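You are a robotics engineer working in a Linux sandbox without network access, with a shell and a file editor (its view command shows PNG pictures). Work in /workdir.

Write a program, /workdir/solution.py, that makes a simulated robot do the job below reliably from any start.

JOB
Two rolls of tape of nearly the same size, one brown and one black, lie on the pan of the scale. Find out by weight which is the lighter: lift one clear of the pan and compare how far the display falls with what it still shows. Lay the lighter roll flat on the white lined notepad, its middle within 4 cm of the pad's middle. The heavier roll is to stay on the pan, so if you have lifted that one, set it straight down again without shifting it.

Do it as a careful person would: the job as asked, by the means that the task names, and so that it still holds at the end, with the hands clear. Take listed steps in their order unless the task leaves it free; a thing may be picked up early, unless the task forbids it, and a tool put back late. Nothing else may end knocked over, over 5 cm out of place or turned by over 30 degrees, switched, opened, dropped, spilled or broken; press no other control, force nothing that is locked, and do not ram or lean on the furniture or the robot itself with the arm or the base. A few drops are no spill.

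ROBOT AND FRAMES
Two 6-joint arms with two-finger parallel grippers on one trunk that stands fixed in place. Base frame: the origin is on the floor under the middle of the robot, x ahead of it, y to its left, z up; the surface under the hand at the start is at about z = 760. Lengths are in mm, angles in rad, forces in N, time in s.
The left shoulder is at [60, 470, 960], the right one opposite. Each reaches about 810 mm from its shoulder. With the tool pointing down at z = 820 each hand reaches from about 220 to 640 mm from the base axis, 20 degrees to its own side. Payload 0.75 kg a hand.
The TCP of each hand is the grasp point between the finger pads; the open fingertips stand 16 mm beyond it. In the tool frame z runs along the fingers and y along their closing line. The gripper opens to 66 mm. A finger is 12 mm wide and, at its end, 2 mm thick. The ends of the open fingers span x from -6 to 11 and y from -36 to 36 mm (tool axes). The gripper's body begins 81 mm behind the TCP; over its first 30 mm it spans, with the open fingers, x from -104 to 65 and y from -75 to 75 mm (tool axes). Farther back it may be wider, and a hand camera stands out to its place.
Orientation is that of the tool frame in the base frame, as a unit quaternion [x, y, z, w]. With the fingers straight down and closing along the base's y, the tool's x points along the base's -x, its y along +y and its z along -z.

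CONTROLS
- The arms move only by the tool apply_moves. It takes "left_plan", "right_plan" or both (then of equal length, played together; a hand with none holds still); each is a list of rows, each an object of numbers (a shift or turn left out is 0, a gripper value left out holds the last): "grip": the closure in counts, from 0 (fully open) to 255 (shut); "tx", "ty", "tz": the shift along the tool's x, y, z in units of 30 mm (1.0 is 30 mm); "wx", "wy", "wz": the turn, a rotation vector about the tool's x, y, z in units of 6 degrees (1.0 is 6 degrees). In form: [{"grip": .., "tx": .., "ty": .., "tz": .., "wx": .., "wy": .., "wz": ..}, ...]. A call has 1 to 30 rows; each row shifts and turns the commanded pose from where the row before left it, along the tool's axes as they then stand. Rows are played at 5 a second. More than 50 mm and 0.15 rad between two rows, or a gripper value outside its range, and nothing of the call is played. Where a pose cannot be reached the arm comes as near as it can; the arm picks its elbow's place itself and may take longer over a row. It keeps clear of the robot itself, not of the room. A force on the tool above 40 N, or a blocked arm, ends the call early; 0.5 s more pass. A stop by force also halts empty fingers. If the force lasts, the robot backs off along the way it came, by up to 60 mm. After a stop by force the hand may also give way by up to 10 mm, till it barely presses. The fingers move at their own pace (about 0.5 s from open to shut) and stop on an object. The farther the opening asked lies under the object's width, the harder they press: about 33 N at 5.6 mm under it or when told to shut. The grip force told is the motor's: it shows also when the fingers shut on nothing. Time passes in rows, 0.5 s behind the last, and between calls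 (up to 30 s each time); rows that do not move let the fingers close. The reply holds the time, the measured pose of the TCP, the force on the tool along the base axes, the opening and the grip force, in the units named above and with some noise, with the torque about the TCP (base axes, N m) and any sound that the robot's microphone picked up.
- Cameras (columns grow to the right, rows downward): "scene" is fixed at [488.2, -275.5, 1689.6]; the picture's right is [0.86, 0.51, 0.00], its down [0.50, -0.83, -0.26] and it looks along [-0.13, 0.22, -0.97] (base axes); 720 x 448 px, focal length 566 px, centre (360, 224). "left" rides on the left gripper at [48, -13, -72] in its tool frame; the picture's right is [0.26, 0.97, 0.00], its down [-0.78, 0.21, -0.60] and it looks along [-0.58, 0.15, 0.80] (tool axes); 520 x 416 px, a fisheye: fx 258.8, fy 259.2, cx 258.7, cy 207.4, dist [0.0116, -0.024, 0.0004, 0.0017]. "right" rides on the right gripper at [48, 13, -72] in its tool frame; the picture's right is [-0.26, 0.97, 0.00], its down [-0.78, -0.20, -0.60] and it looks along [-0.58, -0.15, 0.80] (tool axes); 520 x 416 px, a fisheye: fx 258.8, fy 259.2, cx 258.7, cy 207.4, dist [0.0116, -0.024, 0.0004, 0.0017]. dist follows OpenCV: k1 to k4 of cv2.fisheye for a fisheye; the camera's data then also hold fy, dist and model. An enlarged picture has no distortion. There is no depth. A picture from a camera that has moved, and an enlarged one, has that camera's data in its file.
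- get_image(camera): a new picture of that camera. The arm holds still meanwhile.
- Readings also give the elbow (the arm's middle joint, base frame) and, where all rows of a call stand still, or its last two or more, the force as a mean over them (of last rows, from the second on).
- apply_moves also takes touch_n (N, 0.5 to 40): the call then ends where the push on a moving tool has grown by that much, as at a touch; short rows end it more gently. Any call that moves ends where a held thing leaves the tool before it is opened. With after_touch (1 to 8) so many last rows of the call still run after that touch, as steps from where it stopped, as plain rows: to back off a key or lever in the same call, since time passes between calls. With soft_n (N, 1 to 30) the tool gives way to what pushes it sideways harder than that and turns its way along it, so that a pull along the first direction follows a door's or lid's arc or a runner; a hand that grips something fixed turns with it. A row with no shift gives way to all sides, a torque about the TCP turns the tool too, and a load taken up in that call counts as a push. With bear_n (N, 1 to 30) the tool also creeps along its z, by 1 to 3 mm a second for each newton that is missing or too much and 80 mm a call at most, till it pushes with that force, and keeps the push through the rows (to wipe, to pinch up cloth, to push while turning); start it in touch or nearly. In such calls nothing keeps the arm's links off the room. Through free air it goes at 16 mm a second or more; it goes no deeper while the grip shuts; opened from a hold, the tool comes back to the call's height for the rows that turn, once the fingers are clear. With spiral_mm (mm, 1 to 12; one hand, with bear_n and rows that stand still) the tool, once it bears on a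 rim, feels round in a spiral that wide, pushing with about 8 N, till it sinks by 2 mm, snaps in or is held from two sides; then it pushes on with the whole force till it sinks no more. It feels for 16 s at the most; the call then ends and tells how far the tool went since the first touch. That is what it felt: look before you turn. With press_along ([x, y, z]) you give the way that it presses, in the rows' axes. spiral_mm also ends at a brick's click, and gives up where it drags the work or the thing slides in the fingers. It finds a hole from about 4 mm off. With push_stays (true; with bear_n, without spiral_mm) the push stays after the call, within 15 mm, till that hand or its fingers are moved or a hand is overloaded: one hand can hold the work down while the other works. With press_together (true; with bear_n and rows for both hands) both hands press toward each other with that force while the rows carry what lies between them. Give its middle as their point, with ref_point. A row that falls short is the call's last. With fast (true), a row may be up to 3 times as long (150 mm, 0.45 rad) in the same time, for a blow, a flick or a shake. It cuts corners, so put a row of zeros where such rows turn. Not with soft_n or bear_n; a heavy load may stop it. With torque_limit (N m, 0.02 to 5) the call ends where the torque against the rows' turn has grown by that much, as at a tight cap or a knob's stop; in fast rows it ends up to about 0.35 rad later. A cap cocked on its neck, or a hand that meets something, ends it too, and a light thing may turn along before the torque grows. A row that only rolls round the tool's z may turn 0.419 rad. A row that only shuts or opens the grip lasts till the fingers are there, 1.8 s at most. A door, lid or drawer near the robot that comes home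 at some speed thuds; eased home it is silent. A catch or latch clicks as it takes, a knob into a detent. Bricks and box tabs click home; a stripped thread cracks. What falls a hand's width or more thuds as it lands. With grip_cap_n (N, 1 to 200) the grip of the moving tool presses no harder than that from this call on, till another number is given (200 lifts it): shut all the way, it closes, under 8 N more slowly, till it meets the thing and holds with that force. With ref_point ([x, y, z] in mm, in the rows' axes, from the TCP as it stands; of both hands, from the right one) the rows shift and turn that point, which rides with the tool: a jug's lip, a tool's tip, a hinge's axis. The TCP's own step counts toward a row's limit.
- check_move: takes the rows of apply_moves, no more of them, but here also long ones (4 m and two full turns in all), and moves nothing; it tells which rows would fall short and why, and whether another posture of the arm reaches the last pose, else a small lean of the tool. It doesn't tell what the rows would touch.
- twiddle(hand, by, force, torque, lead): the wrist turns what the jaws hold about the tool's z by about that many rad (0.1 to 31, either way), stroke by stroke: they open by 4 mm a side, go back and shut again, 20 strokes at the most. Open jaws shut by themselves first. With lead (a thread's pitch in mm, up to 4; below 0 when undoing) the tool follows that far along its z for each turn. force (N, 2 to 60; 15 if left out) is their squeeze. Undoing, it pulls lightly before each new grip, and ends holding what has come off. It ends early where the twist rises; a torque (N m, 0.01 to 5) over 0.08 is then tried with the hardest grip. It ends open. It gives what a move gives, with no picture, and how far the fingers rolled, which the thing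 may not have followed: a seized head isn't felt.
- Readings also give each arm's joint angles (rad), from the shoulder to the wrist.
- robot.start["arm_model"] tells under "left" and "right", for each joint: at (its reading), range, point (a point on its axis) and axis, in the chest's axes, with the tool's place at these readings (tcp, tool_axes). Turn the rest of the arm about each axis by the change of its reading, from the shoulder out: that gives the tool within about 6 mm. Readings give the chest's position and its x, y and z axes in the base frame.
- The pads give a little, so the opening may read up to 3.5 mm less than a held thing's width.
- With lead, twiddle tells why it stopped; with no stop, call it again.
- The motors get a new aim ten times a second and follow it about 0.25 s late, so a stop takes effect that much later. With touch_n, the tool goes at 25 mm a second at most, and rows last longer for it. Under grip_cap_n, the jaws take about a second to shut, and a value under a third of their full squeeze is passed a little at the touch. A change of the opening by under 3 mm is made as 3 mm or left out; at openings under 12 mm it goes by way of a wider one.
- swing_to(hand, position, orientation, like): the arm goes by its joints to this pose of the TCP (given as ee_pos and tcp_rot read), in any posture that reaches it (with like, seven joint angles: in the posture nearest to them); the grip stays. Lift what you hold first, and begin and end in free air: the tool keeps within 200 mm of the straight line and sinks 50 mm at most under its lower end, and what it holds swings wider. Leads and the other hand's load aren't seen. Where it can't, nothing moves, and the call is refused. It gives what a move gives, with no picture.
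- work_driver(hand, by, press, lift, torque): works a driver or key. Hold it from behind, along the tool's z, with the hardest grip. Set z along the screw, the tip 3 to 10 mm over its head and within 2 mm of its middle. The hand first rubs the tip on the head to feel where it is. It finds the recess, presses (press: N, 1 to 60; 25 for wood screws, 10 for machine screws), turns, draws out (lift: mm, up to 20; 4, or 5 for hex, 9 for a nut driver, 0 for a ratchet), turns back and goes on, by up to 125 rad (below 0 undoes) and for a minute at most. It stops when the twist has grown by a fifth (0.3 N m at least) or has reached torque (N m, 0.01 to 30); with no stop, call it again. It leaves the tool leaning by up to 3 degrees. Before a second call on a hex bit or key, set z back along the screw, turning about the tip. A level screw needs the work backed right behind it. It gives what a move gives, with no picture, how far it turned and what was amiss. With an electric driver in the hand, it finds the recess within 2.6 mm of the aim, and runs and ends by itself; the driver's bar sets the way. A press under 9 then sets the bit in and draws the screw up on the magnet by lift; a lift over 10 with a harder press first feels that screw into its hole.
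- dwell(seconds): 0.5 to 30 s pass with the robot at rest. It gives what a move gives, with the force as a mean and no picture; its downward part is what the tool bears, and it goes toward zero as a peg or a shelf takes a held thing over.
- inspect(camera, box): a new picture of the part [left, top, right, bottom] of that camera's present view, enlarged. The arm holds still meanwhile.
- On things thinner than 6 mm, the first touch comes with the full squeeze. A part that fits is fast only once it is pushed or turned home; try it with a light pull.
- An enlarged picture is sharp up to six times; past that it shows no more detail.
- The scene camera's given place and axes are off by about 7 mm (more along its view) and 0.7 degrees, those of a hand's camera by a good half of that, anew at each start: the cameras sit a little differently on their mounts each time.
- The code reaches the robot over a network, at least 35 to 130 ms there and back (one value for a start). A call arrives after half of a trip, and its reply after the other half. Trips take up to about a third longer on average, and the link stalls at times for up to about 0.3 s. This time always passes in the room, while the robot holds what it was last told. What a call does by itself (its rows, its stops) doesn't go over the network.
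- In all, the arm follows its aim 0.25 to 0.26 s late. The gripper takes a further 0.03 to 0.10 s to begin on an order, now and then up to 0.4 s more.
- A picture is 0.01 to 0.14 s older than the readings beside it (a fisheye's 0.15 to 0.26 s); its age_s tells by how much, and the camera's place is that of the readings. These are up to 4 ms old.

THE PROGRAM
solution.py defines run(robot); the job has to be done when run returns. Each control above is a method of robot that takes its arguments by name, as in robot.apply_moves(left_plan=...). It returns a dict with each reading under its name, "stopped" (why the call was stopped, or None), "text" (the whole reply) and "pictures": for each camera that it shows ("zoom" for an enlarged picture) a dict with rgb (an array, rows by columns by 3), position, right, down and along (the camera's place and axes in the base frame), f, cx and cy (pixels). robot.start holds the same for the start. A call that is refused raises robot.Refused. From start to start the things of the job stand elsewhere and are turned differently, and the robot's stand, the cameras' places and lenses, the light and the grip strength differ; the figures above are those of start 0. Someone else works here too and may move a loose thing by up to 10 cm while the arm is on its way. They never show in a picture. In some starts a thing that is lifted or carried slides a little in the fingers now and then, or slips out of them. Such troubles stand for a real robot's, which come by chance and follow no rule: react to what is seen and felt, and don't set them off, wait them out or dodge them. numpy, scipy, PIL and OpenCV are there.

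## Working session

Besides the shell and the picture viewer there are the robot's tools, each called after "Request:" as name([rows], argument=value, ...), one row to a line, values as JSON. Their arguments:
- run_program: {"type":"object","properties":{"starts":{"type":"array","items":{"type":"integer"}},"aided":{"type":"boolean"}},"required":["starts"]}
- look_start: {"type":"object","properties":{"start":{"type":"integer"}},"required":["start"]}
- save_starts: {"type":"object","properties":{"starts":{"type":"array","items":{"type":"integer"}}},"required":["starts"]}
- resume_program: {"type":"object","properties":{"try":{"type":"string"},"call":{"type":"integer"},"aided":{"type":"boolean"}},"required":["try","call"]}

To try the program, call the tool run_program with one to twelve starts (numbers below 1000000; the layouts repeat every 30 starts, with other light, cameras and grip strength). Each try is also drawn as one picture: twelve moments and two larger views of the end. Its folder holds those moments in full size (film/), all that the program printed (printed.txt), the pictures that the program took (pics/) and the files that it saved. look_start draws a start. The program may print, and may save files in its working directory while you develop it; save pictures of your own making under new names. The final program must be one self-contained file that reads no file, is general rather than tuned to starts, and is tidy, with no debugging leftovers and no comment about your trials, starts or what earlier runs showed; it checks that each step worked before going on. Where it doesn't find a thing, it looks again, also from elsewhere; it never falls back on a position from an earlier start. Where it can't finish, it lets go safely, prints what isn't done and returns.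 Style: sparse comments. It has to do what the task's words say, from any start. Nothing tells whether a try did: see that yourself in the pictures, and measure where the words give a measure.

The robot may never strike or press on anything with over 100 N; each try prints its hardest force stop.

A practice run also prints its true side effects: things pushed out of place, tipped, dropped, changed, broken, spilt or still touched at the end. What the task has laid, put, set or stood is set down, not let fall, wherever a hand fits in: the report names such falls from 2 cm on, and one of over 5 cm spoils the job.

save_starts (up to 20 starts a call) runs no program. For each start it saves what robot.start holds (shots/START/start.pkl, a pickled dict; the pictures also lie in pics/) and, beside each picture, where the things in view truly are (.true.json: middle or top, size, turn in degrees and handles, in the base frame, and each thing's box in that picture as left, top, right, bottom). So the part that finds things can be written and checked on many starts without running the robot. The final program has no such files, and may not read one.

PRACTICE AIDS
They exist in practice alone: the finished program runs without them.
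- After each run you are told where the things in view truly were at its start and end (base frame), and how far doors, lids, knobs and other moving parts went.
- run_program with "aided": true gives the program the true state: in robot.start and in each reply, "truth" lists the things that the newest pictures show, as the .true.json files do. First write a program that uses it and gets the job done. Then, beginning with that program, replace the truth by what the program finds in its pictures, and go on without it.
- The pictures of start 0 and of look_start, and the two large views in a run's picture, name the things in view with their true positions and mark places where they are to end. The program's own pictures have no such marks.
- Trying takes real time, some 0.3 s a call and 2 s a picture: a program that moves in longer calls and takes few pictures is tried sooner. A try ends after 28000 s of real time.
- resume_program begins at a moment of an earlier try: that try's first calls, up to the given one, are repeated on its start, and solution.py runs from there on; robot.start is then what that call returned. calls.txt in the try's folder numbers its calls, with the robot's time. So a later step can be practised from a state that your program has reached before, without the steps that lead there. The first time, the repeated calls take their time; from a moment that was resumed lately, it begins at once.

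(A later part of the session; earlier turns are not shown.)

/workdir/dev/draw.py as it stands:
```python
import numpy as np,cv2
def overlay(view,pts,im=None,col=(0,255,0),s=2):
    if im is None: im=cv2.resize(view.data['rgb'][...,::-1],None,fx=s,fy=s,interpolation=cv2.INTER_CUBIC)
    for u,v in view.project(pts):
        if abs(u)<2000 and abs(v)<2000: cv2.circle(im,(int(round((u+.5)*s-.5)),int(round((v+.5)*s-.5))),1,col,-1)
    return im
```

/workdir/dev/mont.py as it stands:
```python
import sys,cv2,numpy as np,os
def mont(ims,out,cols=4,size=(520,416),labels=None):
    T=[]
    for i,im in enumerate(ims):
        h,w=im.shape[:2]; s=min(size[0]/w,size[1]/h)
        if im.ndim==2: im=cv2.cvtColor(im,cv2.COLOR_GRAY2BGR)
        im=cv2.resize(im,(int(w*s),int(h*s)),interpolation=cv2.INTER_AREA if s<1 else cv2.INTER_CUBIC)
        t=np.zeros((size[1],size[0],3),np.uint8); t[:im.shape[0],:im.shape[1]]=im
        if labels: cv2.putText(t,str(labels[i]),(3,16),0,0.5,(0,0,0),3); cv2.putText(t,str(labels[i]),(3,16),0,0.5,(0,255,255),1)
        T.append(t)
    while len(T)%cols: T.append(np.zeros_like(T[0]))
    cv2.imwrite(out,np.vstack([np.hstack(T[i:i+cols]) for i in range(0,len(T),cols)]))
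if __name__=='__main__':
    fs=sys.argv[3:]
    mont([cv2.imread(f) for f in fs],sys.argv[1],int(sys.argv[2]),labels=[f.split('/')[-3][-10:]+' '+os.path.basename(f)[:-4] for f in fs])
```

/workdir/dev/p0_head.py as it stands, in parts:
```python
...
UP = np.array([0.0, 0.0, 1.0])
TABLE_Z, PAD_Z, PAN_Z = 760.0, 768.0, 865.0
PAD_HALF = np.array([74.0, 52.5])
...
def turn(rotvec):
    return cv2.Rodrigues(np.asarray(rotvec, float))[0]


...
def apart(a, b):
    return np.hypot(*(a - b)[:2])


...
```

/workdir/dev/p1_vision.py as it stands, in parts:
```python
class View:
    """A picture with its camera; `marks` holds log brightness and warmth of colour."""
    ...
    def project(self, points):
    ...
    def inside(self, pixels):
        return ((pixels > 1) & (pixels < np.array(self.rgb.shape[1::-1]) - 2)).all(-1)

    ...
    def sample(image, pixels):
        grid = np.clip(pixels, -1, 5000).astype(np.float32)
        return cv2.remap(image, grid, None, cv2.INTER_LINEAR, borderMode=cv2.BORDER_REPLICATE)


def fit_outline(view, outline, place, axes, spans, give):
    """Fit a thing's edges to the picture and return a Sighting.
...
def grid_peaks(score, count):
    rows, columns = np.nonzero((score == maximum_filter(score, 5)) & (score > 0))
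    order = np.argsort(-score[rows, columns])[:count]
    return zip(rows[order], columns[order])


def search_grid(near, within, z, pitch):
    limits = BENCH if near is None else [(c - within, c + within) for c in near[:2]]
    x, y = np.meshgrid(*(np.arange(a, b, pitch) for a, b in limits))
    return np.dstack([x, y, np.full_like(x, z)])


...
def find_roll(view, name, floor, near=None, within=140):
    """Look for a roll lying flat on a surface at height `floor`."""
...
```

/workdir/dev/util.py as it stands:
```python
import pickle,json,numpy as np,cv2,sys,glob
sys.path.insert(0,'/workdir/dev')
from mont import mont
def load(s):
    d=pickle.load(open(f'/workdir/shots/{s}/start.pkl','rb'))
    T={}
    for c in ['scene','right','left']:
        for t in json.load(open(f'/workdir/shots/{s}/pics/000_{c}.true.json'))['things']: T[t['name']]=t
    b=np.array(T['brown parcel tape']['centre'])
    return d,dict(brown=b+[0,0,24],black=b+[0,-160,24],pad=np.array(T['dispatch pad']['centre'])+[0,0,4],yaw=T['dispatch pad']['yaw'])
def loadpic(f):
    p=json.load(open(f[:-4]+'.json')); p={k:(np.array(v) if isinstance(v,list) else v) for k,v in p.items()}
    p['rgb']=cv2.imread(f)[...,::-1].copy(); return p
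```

View /workdir/dev/a.png

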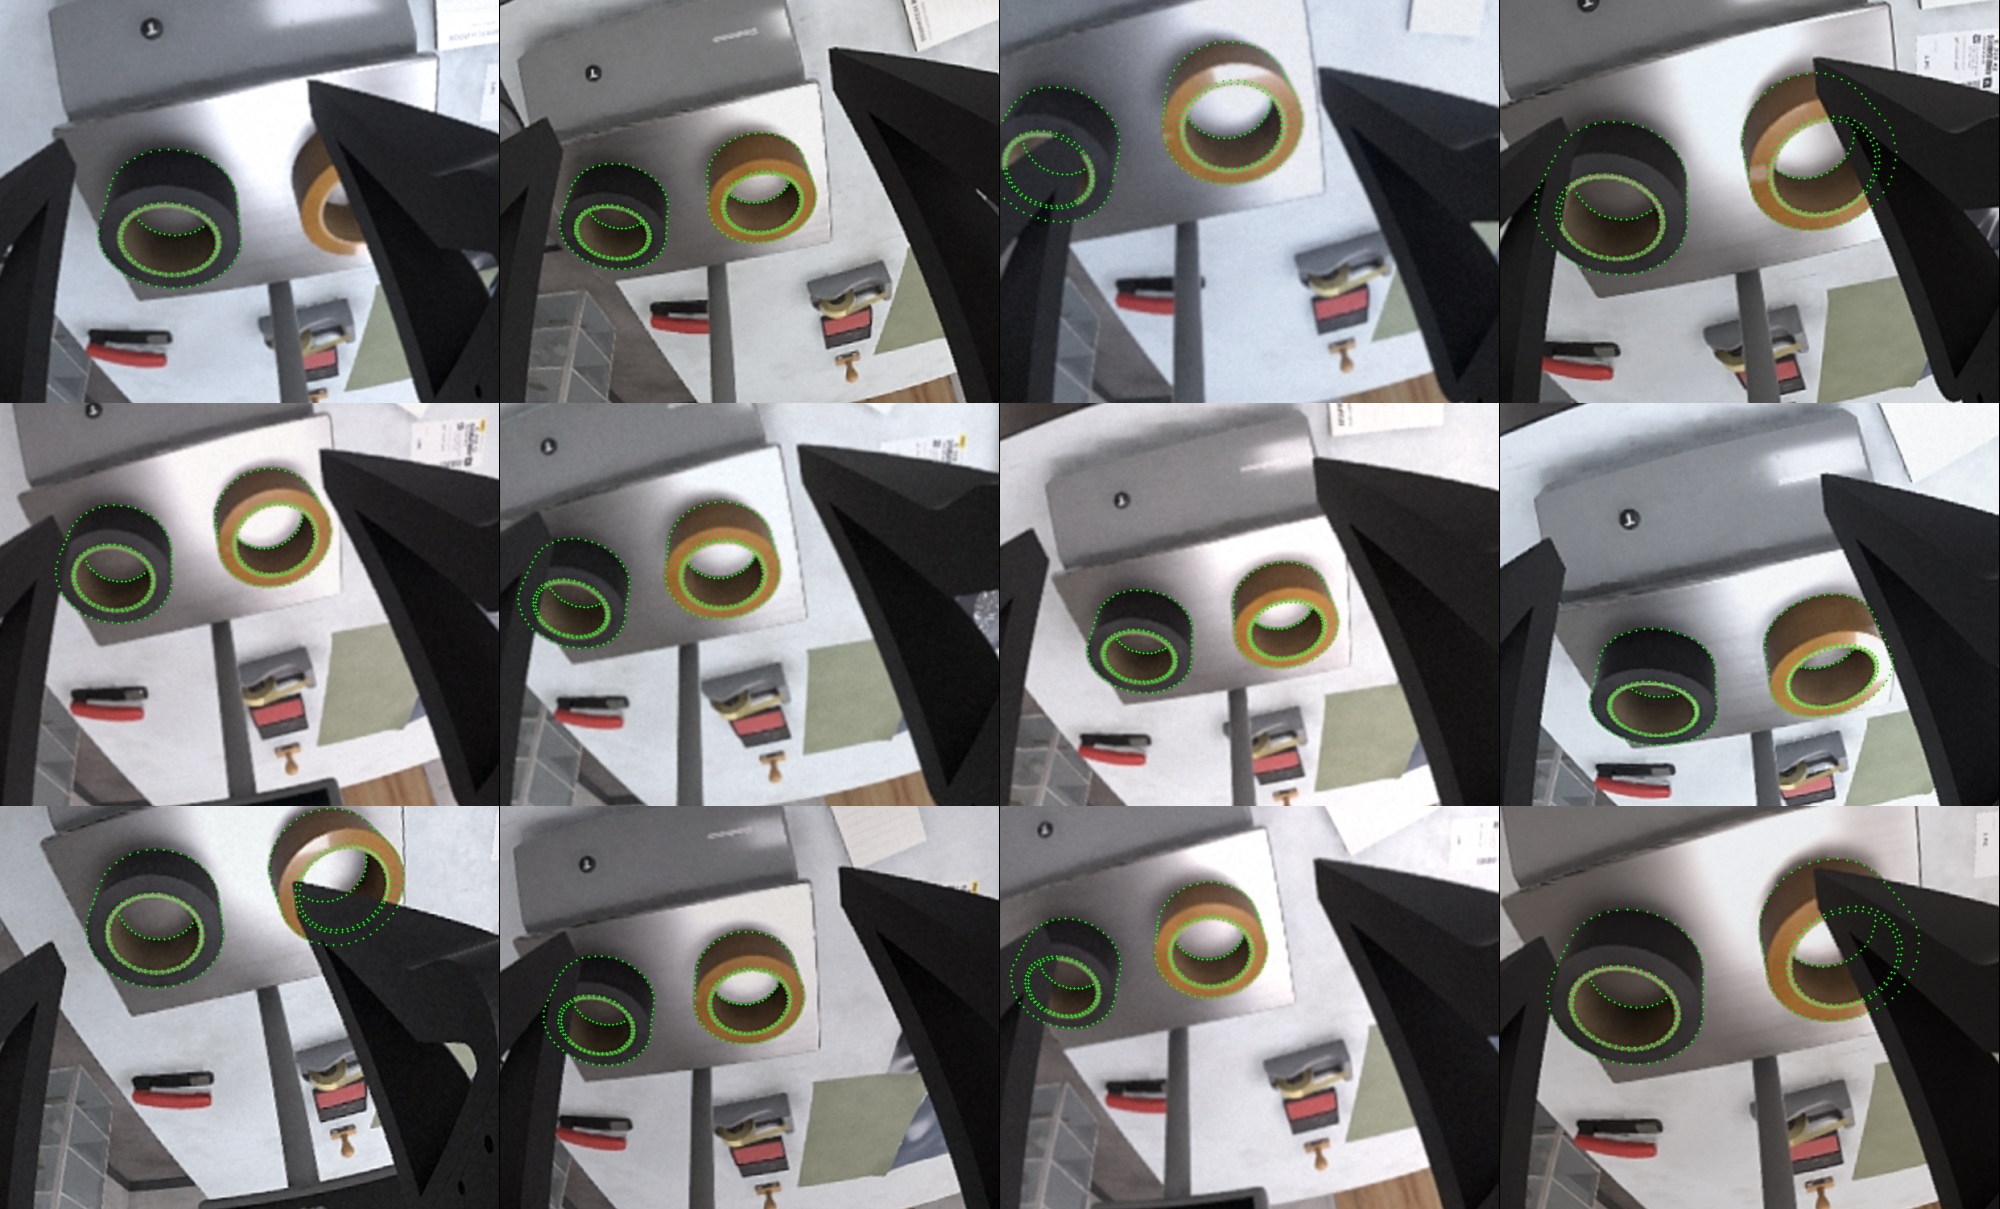

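```bash
cd /workdir; cat > dev/p2_pad.py <<'E'
def pad_border(per_side):
    """Points on the pad's four sides in its own plane, and the way inward at each."""
    spread = np.linspace(-0.92, 0.92, per_side)[:, None]
    points, inward = [], []
    for out in np.array([[1, 0], [0, 1], [-1, 0], [0, -1]]):
        points.append((out + spread * out[::-1]) * PAD_HALF)
        inward.append(np.tile(-out, (per_side, 1)))
    return np.concatenate(points), np.concatenate(inward)


def pad_outline(place, axes):
    points, inward = (v @ axes[:, :2].T for v in pad_border(24))
    return place + points, np.cross(axes[:, 2], inward), inward, np.tile((4, 0), (len(points), 1))


def paper_share(view, sighting):
    """The share of the pad's face that is plain white."""
    face = np.dstack(np.meshgrid(*(np.linspace(-0.85, 0.85, 16) * h for h in PAD_HALF)))
    pixels = view.project(sighting.place + face @ sighting.axes[:, :2].T)
    light, warmth = np.moveaxis(view.sample(view.marks, pixels), -1, 0)
    white = max(np.percentile(light, 85), np.log(0.85 * view.white + 20))
    return float(((light > white - 0.12) & (np.abs(warmth) < 0.2) & view.inside(pixels)).mean())


def find_pad(view, near=None, within=140, least=0.7):
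    """Look for a white rectangle of the pad's size, `least` of which has to show."""
    pitch, margin = 3.0, 32
    grid = search_grid(near, within + pitch * margin, PAD_Z, pitch)
    pixels = view.project(grid)
    light = cv2.GaussianBlur(view.sample(view.marks, pixels)[..., 0], (0, 0), 0.7)
    bright = view.inside(pixels) * np.clip((light - np.log(view.white + 20) + 0.35) / 0.15, 0, 1)
    bright = bright.astype(np.float32)
    points, inward = pad_border(16)
    yaws = np.arange(0, np.pi, np.pi / 45)
    scores = []
    for yaw in yaws:
        flat = turn(UP * yaw)[:2, :2]
        sides = []
        for side, way in zip(np.split(points @ flat.T / pitch, 4), inward[::16] @ flat.T):
            def shifted(image, by):
                return cv2.warpAffine(image, np.c_[np.eye(2), -by * way], image.shape[::-1],
                                      borderMode=cv2.BORDER_REPLICATE)
            edge = np.clip((shifted(light, 1.3) - shifted(light, -1.3)) / 0.04, 0, 1)
            kernel = np.zeros((2 * margin + 1,) * 2, np.float32)
            np.add.at(kernel, tuple(np.round(side[:, ::-1] + margin).astype(int).T), 1 / 16)
            sides.append(cv2.filter2D(edge * shifted(bright, 1.3), -1, kernel,
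                                      borderType=cv2.BORDER_CONSTANT))
        scores.append(np.sqrt(np.clip(sides, 0, None) + 0.05).mean(0))
    scores = np.array(scores)
    give = (20, 0.06) if view.fisheye else (8, 0.012)
    fits = [fit_outline(view, pad_outline, grid[k], turn(UP * yaws[scores[:, k[0], k[1]].argmax()]),
                        (10, 7, 5, 3, 3), give) for k in grid_peaks(scores.max(0), 8)]
    fits = [f for f in fits if f.support > least and paper_share(view, f) > least
            and (near is None or apart(f.place, near) < within)]
    return max(fits, key=lambda f: f.support * paper_share(view, f), default=None)


E
cat > dev/t3.py <<'E'
from util import *
from draw import overlay
import time
exec(open('dev/p0_head.py').read()+open('dev/p1_vision.py').read()+open('dev/p2_pad.py').read())
np.set_printoptions(precision=1,suppress=True)
A=[]
for s in range(40):
    d,T=load(s); o=f'{s:2d}'
    for cam in ['scene','right','left']:
        v=View(d['pictures'][cam]); im=None
        t=time.process_time(); f=find_pad(v,least=0.3); t=time.process_time()-t
        o+=f" | "+(f"{f.place-T['pad']} {np.degrees(f.axes[:2,2])} {f.support:.2f} {paper_share(v,f):.2f}" if f else 'none')
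        if f and apart(f.place,T['pad'])>45: A.append(overlay(v,pad_outline(f.place,f.axes)[0],im,(0,0,255)))
    print(o, f'{t:.1f}')
mont(A[:16],'dev/a.png',4,(500,403))
E
python3 dev/t3.py
```

```text
 0 | [-5.8 -0.7  2.7] [0. 0.] 1.00 0.95 | [ 9.5  3.9 -1.2] [ 0.2 -1.1] 1.00 1.00 | [-1.1  2.5  4.1] [0.7 0.3] 0.92 0.93 0.7
 1 | [10.3 15.5 -5.4] [-0.  0.] 1.00 0.95 | [-12.1   2.1  -1.1] [ 1.  -0.2] 1.00 0.95 | [-58.1 254.9   6.4] [-0.4 -0. ] 0.52 0.98 0.7
 2 | [ 5.4 -0.5 -0.9] [ 0. -0.] 1.00 0.95 | [ -9.   -6.2 -15.4] [1.7 0.6] 0.98 0.95 | [ 94.9 161.5   0.2] [0.6 0.5] 0.36 0.92 0.7
 3 | [-18.5 -10.3  -1.4] [0.1 0.1] 1.00 0.95 | [ 15.9  -6.8 -16.8] [-1.5  1.2] 0.91 0.95 | [  5.9 -15.   -0.9] [-0.2  0.5] 0.96 1.00 0.7
 4 | [ 4.9 -2.3 -2.1] [0. 0.] 0.81 0.80 | [-15.6 -24.1 -16.9] [1.8 2.3] 1.00 0.95 | [  8.5 -26.2   5.5] [-1.2  1.7] 0.81 0.90 0.7
 5 | [2.4 4.9 5.1] [0. 0.] 1.00 0.95 | [-27.4  -7.6  -8. ] [1.9 0.6] 1.00 0.95 | [-6.7 -9.1  1.3] [-0.3  0.9] 0.72 0.95 0.8
 6 | [-12.5  19.4  -7.2] [-0.   0.1] 1.00 0.95 | [ 2.2  3.5 11.7] [-1.3  0.6] 0.96 0.95 | [-10.3  -0.2   4.2] [-0.2 -0. ] 0.92 0.94 0.8
 7 | [-1.3 -4.   4.2] [0. 0.] 1.00 0.95 | [2.8 0.8 1.5] [-1.1  0.2] 1.00 0.95 | [214.4 219.6  -3.6] [-1.8 -1. ] 0.49 0.95 0.8
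 8 | [ -2.3  -6.1 -10.4] [0.2 0.1] 1.00 0.95 | [-37.7 -12.4 -11.1] [ 3.8 -0.1] 0.77 0.93 | [-19.2 -17.4   4.8] [1.4 0.9] 0.95 1.00 0.8
 9 | [6.3 8.4 5.3] [ 0. -0.] 1.00 0.95 | [14.9  4.8  2.9] [-0.7  0.2] 0.97 0.95 | [-32.5  -4.6  -0.8] [2.3 1.8] 0.98 0.95 0.7
10 | [-12.9   1.    3.7] [ 0.1 -0. ] 1.00 0.95 | [-16.1 -10.   -5.7] [ 1.1 -0.5] 1.00 0.97 | [ 6.9 -7.6  2. ] [-0.4  0.5] 0.90 0.84 0.7
11 | [13.3 -3.2 -2.3] [-0.1  0. ] 1.00 0.95 | [123.9  13.3  -7.2] [-0.5  0.5] 0.49 0.98 | [219.5 185.9   2.7] [-0.2 -0.8] 0.46 0.96 0.8
12 | [-5.8 -0.4 -6.1] [ 0.1 -0.1] 1.00 0.95 | [ -5.5 -21.9 -12.5] [-0.2  2.5] 1.00 0.95 | [185.6 294.1  12.2] [-0.4  0.3] 0.54 0.86 0.7
13 | [-5.4  3.2 -7. ] [0. 0.] 0.99 0.95 | [-12.    2.7   3.9] [-1.2  0.3] 0.58 1.00 | [190.5  47.7  -4.3] [-0.5 -0.7] 0.56 0.88 0.8
14 | [ 2.7  7.5 -6.9] [-0.1  0. ] 0.95 0.97 | [  3.6 -23.8 -11.1] [-0.2  1.1] 0.65 0.95 | [-1.8  3.3  0.5] [ 0.  -0.3] 0.91 0.95 0.8
15 | [-12.9   3.2   6.7] [ 0.2 -0. ] 1.00 0.95 | [-9.  -3.5 -6. ] [0.8 0.1] 0.98 0.95 | [ 2.2 -0.6 -3.9] [ 0.1 -0.1] 0.72 0.99 0.8
16 | [ 3.8 -6.4 -6.1] [0.  0.1] 0.97 0.95 | [102.9   1.5 -12.4] [0.3 1.8] 0.68 0.82 | [172.6  88.9   0.3] [-0.2 -0.8] 0.52 0.90 0.7
17 | [-0.3 -2.5 -4.2] [-0.1  0.1] 1.00 0.95 | [ -44.4 -629.1    2.3] [-0.5 -0. ] 0.54 1.00 | [-19.9 -10.7  -2.3] [2.1 1.2] 0.99 0.95 0.7
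18 | [ 5.8 -6.9 -4.6] [0.  0.2] 1.00 0.95 | [ 350.8 -716.8    5.6] [-0.6 -0.4] 0.48 0.95 | [-12.9  -9.   -8.6] [1.8 0.6] 0.99 0.96 0.7
19 | [-3.  -1.7 -6.7] [-0.1  0.1] 1.00 0.95 | [ 10.5 -11.9 -10.5] [-1.9  1. ] 0.88 0.93 | [-2.2  9.9 -3.1] [ 0.3 -0.8] 0.94 0.95 0.6
20 | [11.4 -9.4 -4.4] [0. 0.] 0.99 0.95 | [-0.6 -7.4  0.9] [0.7 0.9] 0.75 0.91 | [178.2 325.5   1.2] [ 0.7 -0.5] 0.50 0.93 0.7
21 | [-0.1 -1.1  2.9] [0. 0.] 0.97 0.95 | [-19.2  -1.3  -0.4] [ 1.  -0.5] 0.84 0.94 | [-18.1  -2.4   3.2] [0.7 0.7] 0.95 0.99 0.7
22 | [ 2.4  3.4 -2.5] [ 0.1 -0. ] 1.00 0.95 | [  6.6 -11.9 -15.7] [-0.9  2.6] 0.99 1.00 | [23.8 -8.6 -9.8] [-0.5  0.2] 1.00 0.98 0.8
23 | [-22.5  17.2   4.5] [ 0.1 -0.2] 1.00 0.95 | [ -14.4 -685.8    3. ] [-0.6  0.1] 0.57 0.99 | [-65.   -5.3 -13.9] [0.7 0.5] 0.58 0.94 0.8
24 | [ 7.5  8.  -0.8] [-0. -0.] 1.00 0.95 | [  13.7 -554.    10.3] [-0.2  0. ] 0.53 1.00 | [23.8  9.2 -7.7] [-0.7 -0.7] 0.80 0.97 0.7
25 | [  1.5 -14.2  -1.2] [-0.   0.1] 1.00 0.95 | [ 336.7 -288.6    7.6] [-1.8 -0.8] 0.64 0.96 | [-21.8 -29.9  -6.5] [2.2 1.7] 0.90 0.96 0.7
26 | [ 7.  11.9  1.6] [-0.1 -0. ] 0.91 1.00 | [13.4 -5.7 -3.2] [-0.4  0.2] 0.94 1.00 | [ 88.4 257.7  -3.9] [ 0.6 -0.5] 0.65 0.91 0.7
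27 | [12.7  5.1  1.6] [ 0. -0.] 1.00 0.95 | [  64.4 -680.2   -1.2] [-0.2 -0.3] 0.38 1.00 | [119.2  46.7  18.6] [-1.3  0.1] 0.64 0.77 0.7
28 | [-6.8  7.3 -0.3] [0. 0.] 1.00 0.95 | [17.4 10.7  6.3] [-1.9  0.2] 0.98 0.95 | [ -2.  -32.   -1.5] [-0.4 -0.2] 0.56 0.96 0.7
29 | [-12.9  -2.1  -4.8] [ 0.1 -0.1] 1.00 0.97 | [ 362.6 -489.4   -4.4] [0.7 1.5] 0.49 1.00 | [153.1 115.6  -1.7] [-0.1 -0.1] 0.55 0.87 0.7
30 | [ 1.7 -5.2 -3.1] [-0.  0.] 1.00 0.95 | [-39.9   7.8  -0. ] [-0.7 -0.7] 0.68 0.92 | [166.8 170.2   9. ] [-0.6 -0.8] 0.58 0.92 0.7
31 | [  2.1 -11.4   0.9] [-0.  0.] 0.91 1.00 | [-11.3   1.7   3.9] [ 1.1 -0.9] 0.97 0.97 | [136.6 230.7  10.6] [-0.1  0.7] 0.45 0.83 0.7
32 | [ 14.9 -11.4  -7.5] [-0.  0.] 1.00 0.95 | [-10.7  -8.1  -7.8] [ 1.6 -0.3] 0.97 0.95 | [8.6 8.5 8.2] [-1.3 -0.5] 0.80 0.96 0.7
33 | [ 1.6 21.1 -1.4] [-0.  0.] 1.00 0.95 | [  9.5  -4.  -10.6] [-1.2  1. ] 0.86 0.93 | [  4.9 -15.1   3.3] [-0.7  0.6] 1.00 1.00 0.7
34 | [15.6  4.5 -3.3] [ 0.1 -0. ] 0.74 0.80 | [ -6.4 -14.6  -4.8] [1.1 1.8] 1.00 0.95 | [187.1 146.9  -5.5] [-0.3  0.4] 0.50 0.93 0.7
35 | [-8.5 -8.  -3.6] [-0.1  0.1] 0.98 0.95 | [-16.2   1.3  -2.2] [ 1.4 -0.4] 1.00 0.95 | [-6.7 -5.7  2.6] [0.2 0.3] 0.87 0.95 0.7
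36 | [-5.  -6.6  0.5] [0.1 0. ] 1.00 0.95 | [7.4 2.1 4.2] [-1.3  0.6] 0.98 0.95 | [-2.7  5.3  2.8] [-0.8 -0.3] 0.93 0.96 0.7
37 | [ 3.5 -3.4  2.6] [ 0. -0.] 0.99 0.95 | [6.1 6.6 1.7] [-0.9 -0.1] 0.72 0.94 | [ 8.  26.2  2.8] [-0.6 -1.7] 0.92 0.99 0.7
38 | [-8.4 -0.7 -2.9] [ 0. -0.] 0.96 0.93 | [-42.4 -17.1  -7.1] [3.2 1.1] 0.88 0.94 | [364.1   9.8  -1.9] [0.9 1.6] 0.52 1.00 0.8
39 | [-3.4 -1.9  5.5] [0.1 0. ] 1.00 1.00 | [27.5 -4.9 -8.3] [-0.7  1. ] 0.73 0.86 | [-32.3 -13.9   4.7] [2.2 1.7] 0.92 0.95 0.8
```

View /workdir/dev/a.png

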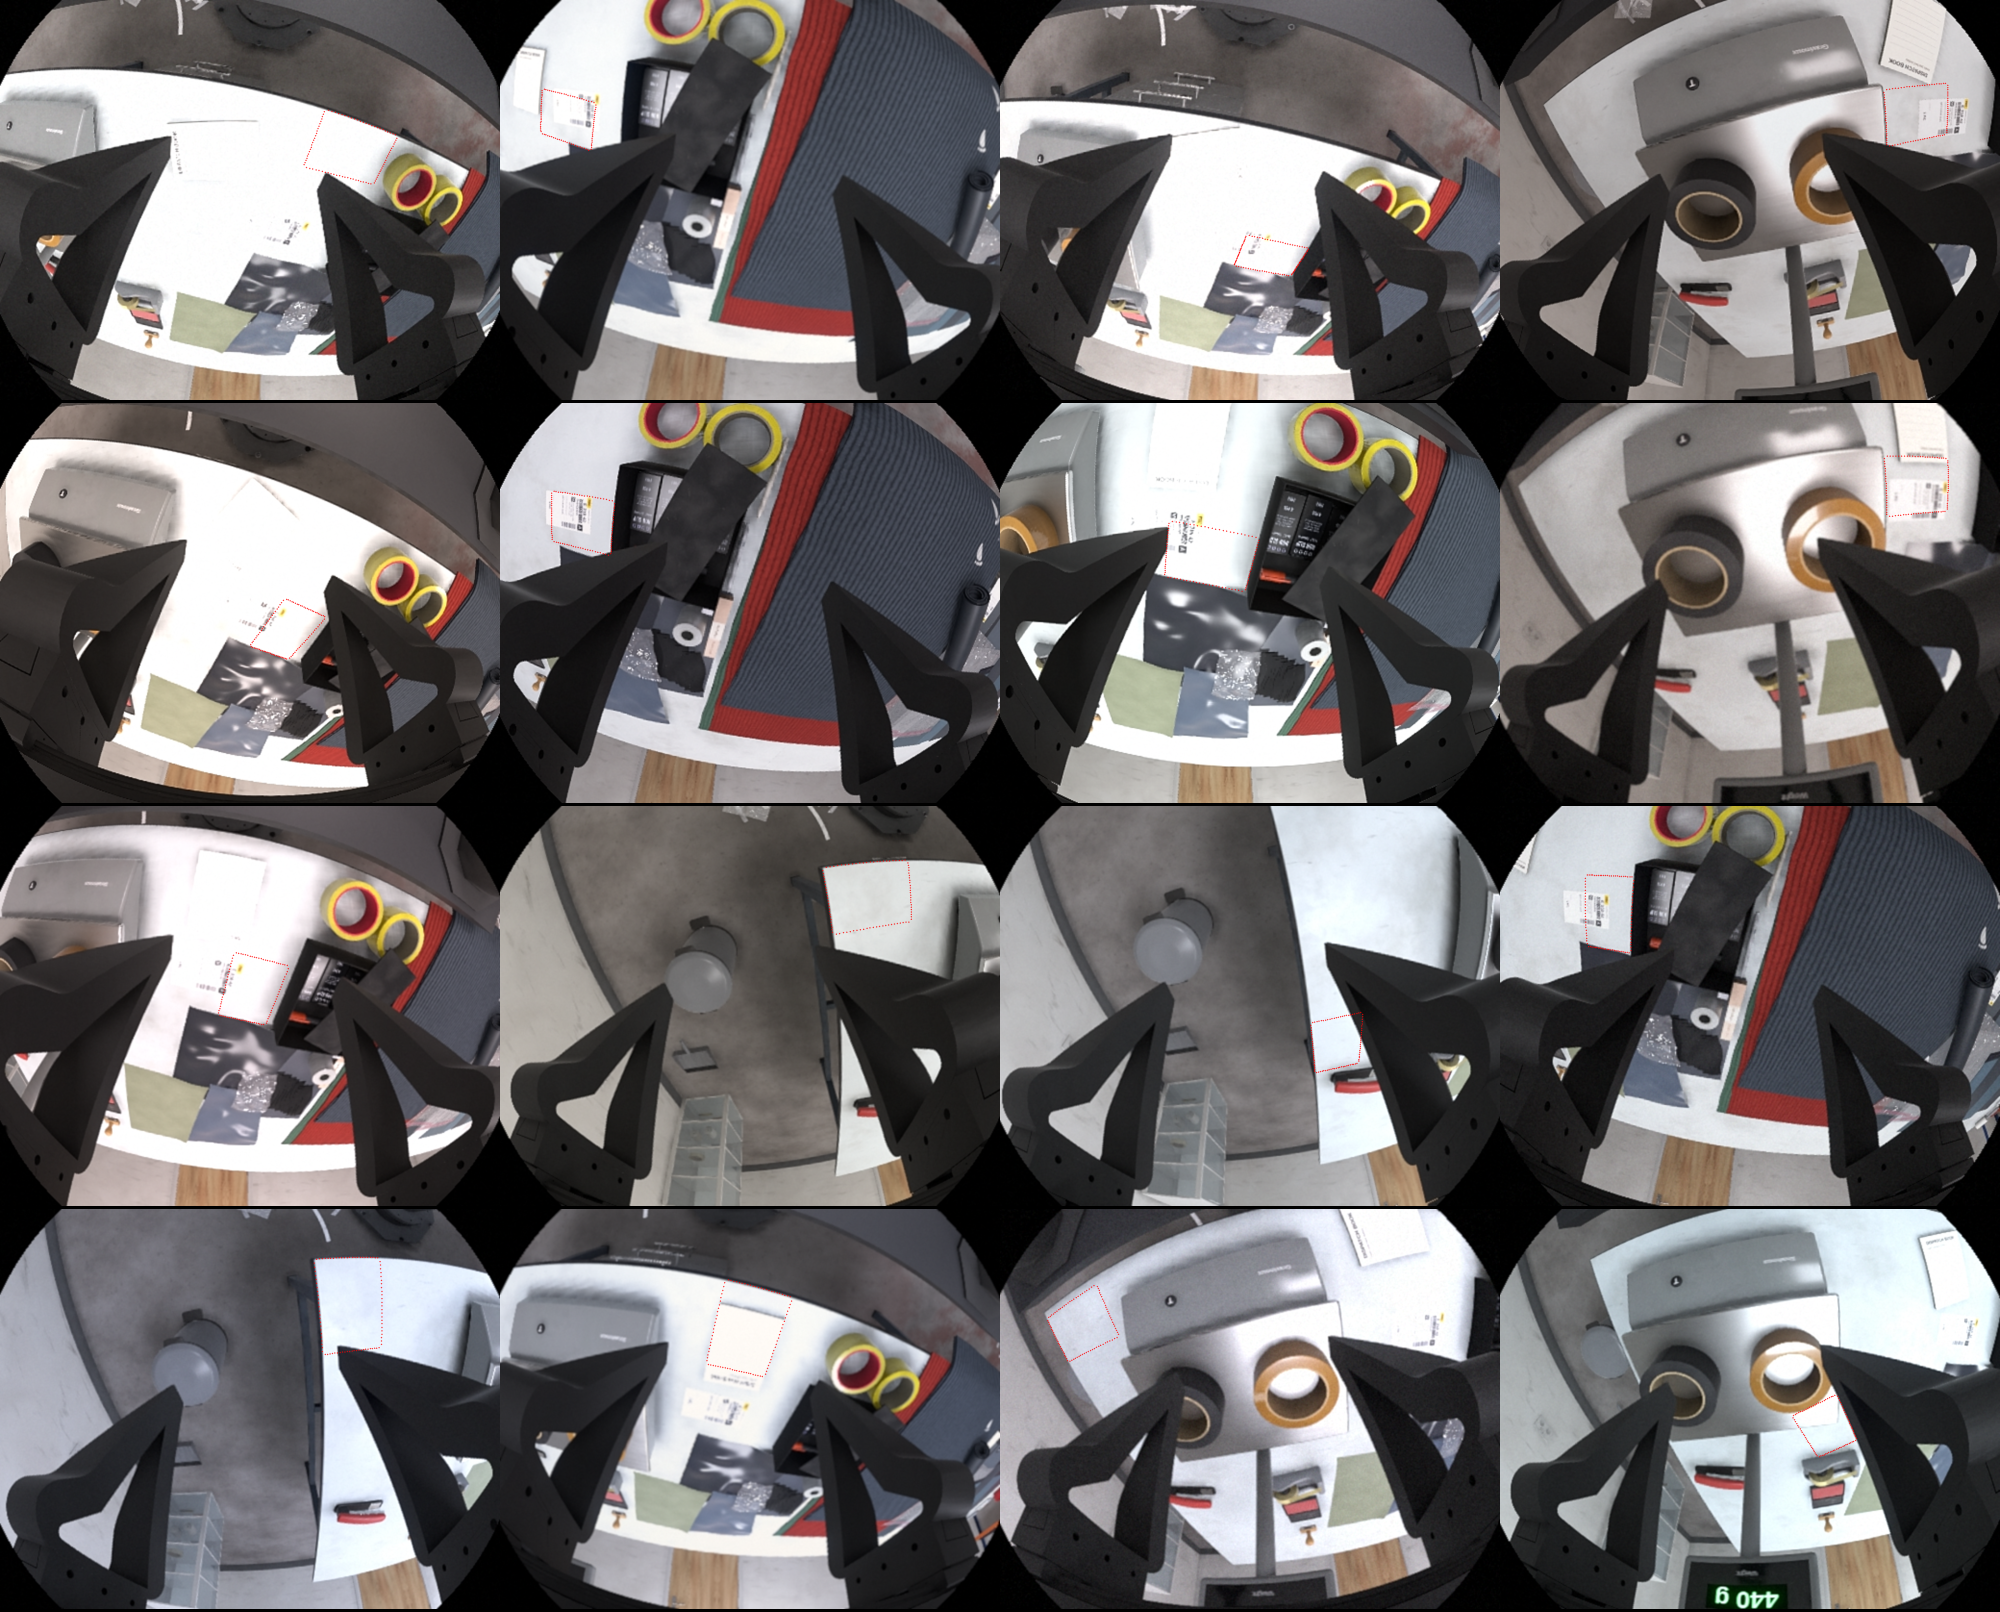

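```bash
cd /workdir; cat > dev/t4.py <<'E'
from util import *
exec(open('dev/p0_head.py').read()+open('dev/p1_vision.py').read()+open('dev/p2_pad.py').read())
from draw import overlay
def seg(a,b,n=40): return np.linspace(a,b,n)
def rect(x0,x1,y0,y1,z,z1=None):
    z1=z if z1 is None else z1
    c=np.array([[x0,y0,z],[x1,y0,z1],[x1,y1,z1],[x0,y1,z]],float); return np.vstack([seg(c[i],c[(i+1)%4]) for i in range(4)])
A=[]
for s in [2,12,13,18,23,26]:
    d,T=load(s); v=View(d['pictures']['scene']); f=find_roll(v,'brown',PAN_Z); off=f.place-T['brown']
    S=T['brown']-[0,80,913]+off
    im=overlay(v,rect(-110,110,-160,160,865)+S)
    overlay(v,rect(-180,-110,-155,155,800,845)+S,im,(255,0,0))
    overlay(v,rect(130,180,-85,85,1180)+S,im,(0,0,255))
    overlay(v,rect(-130,190,-600,600,835)+off,im,(0,255,255))
    A.append(im)
mont(A,'dev/a.png',2,(1080,672))
E
python3 dev/t4.py
```

```text
(no output)
```

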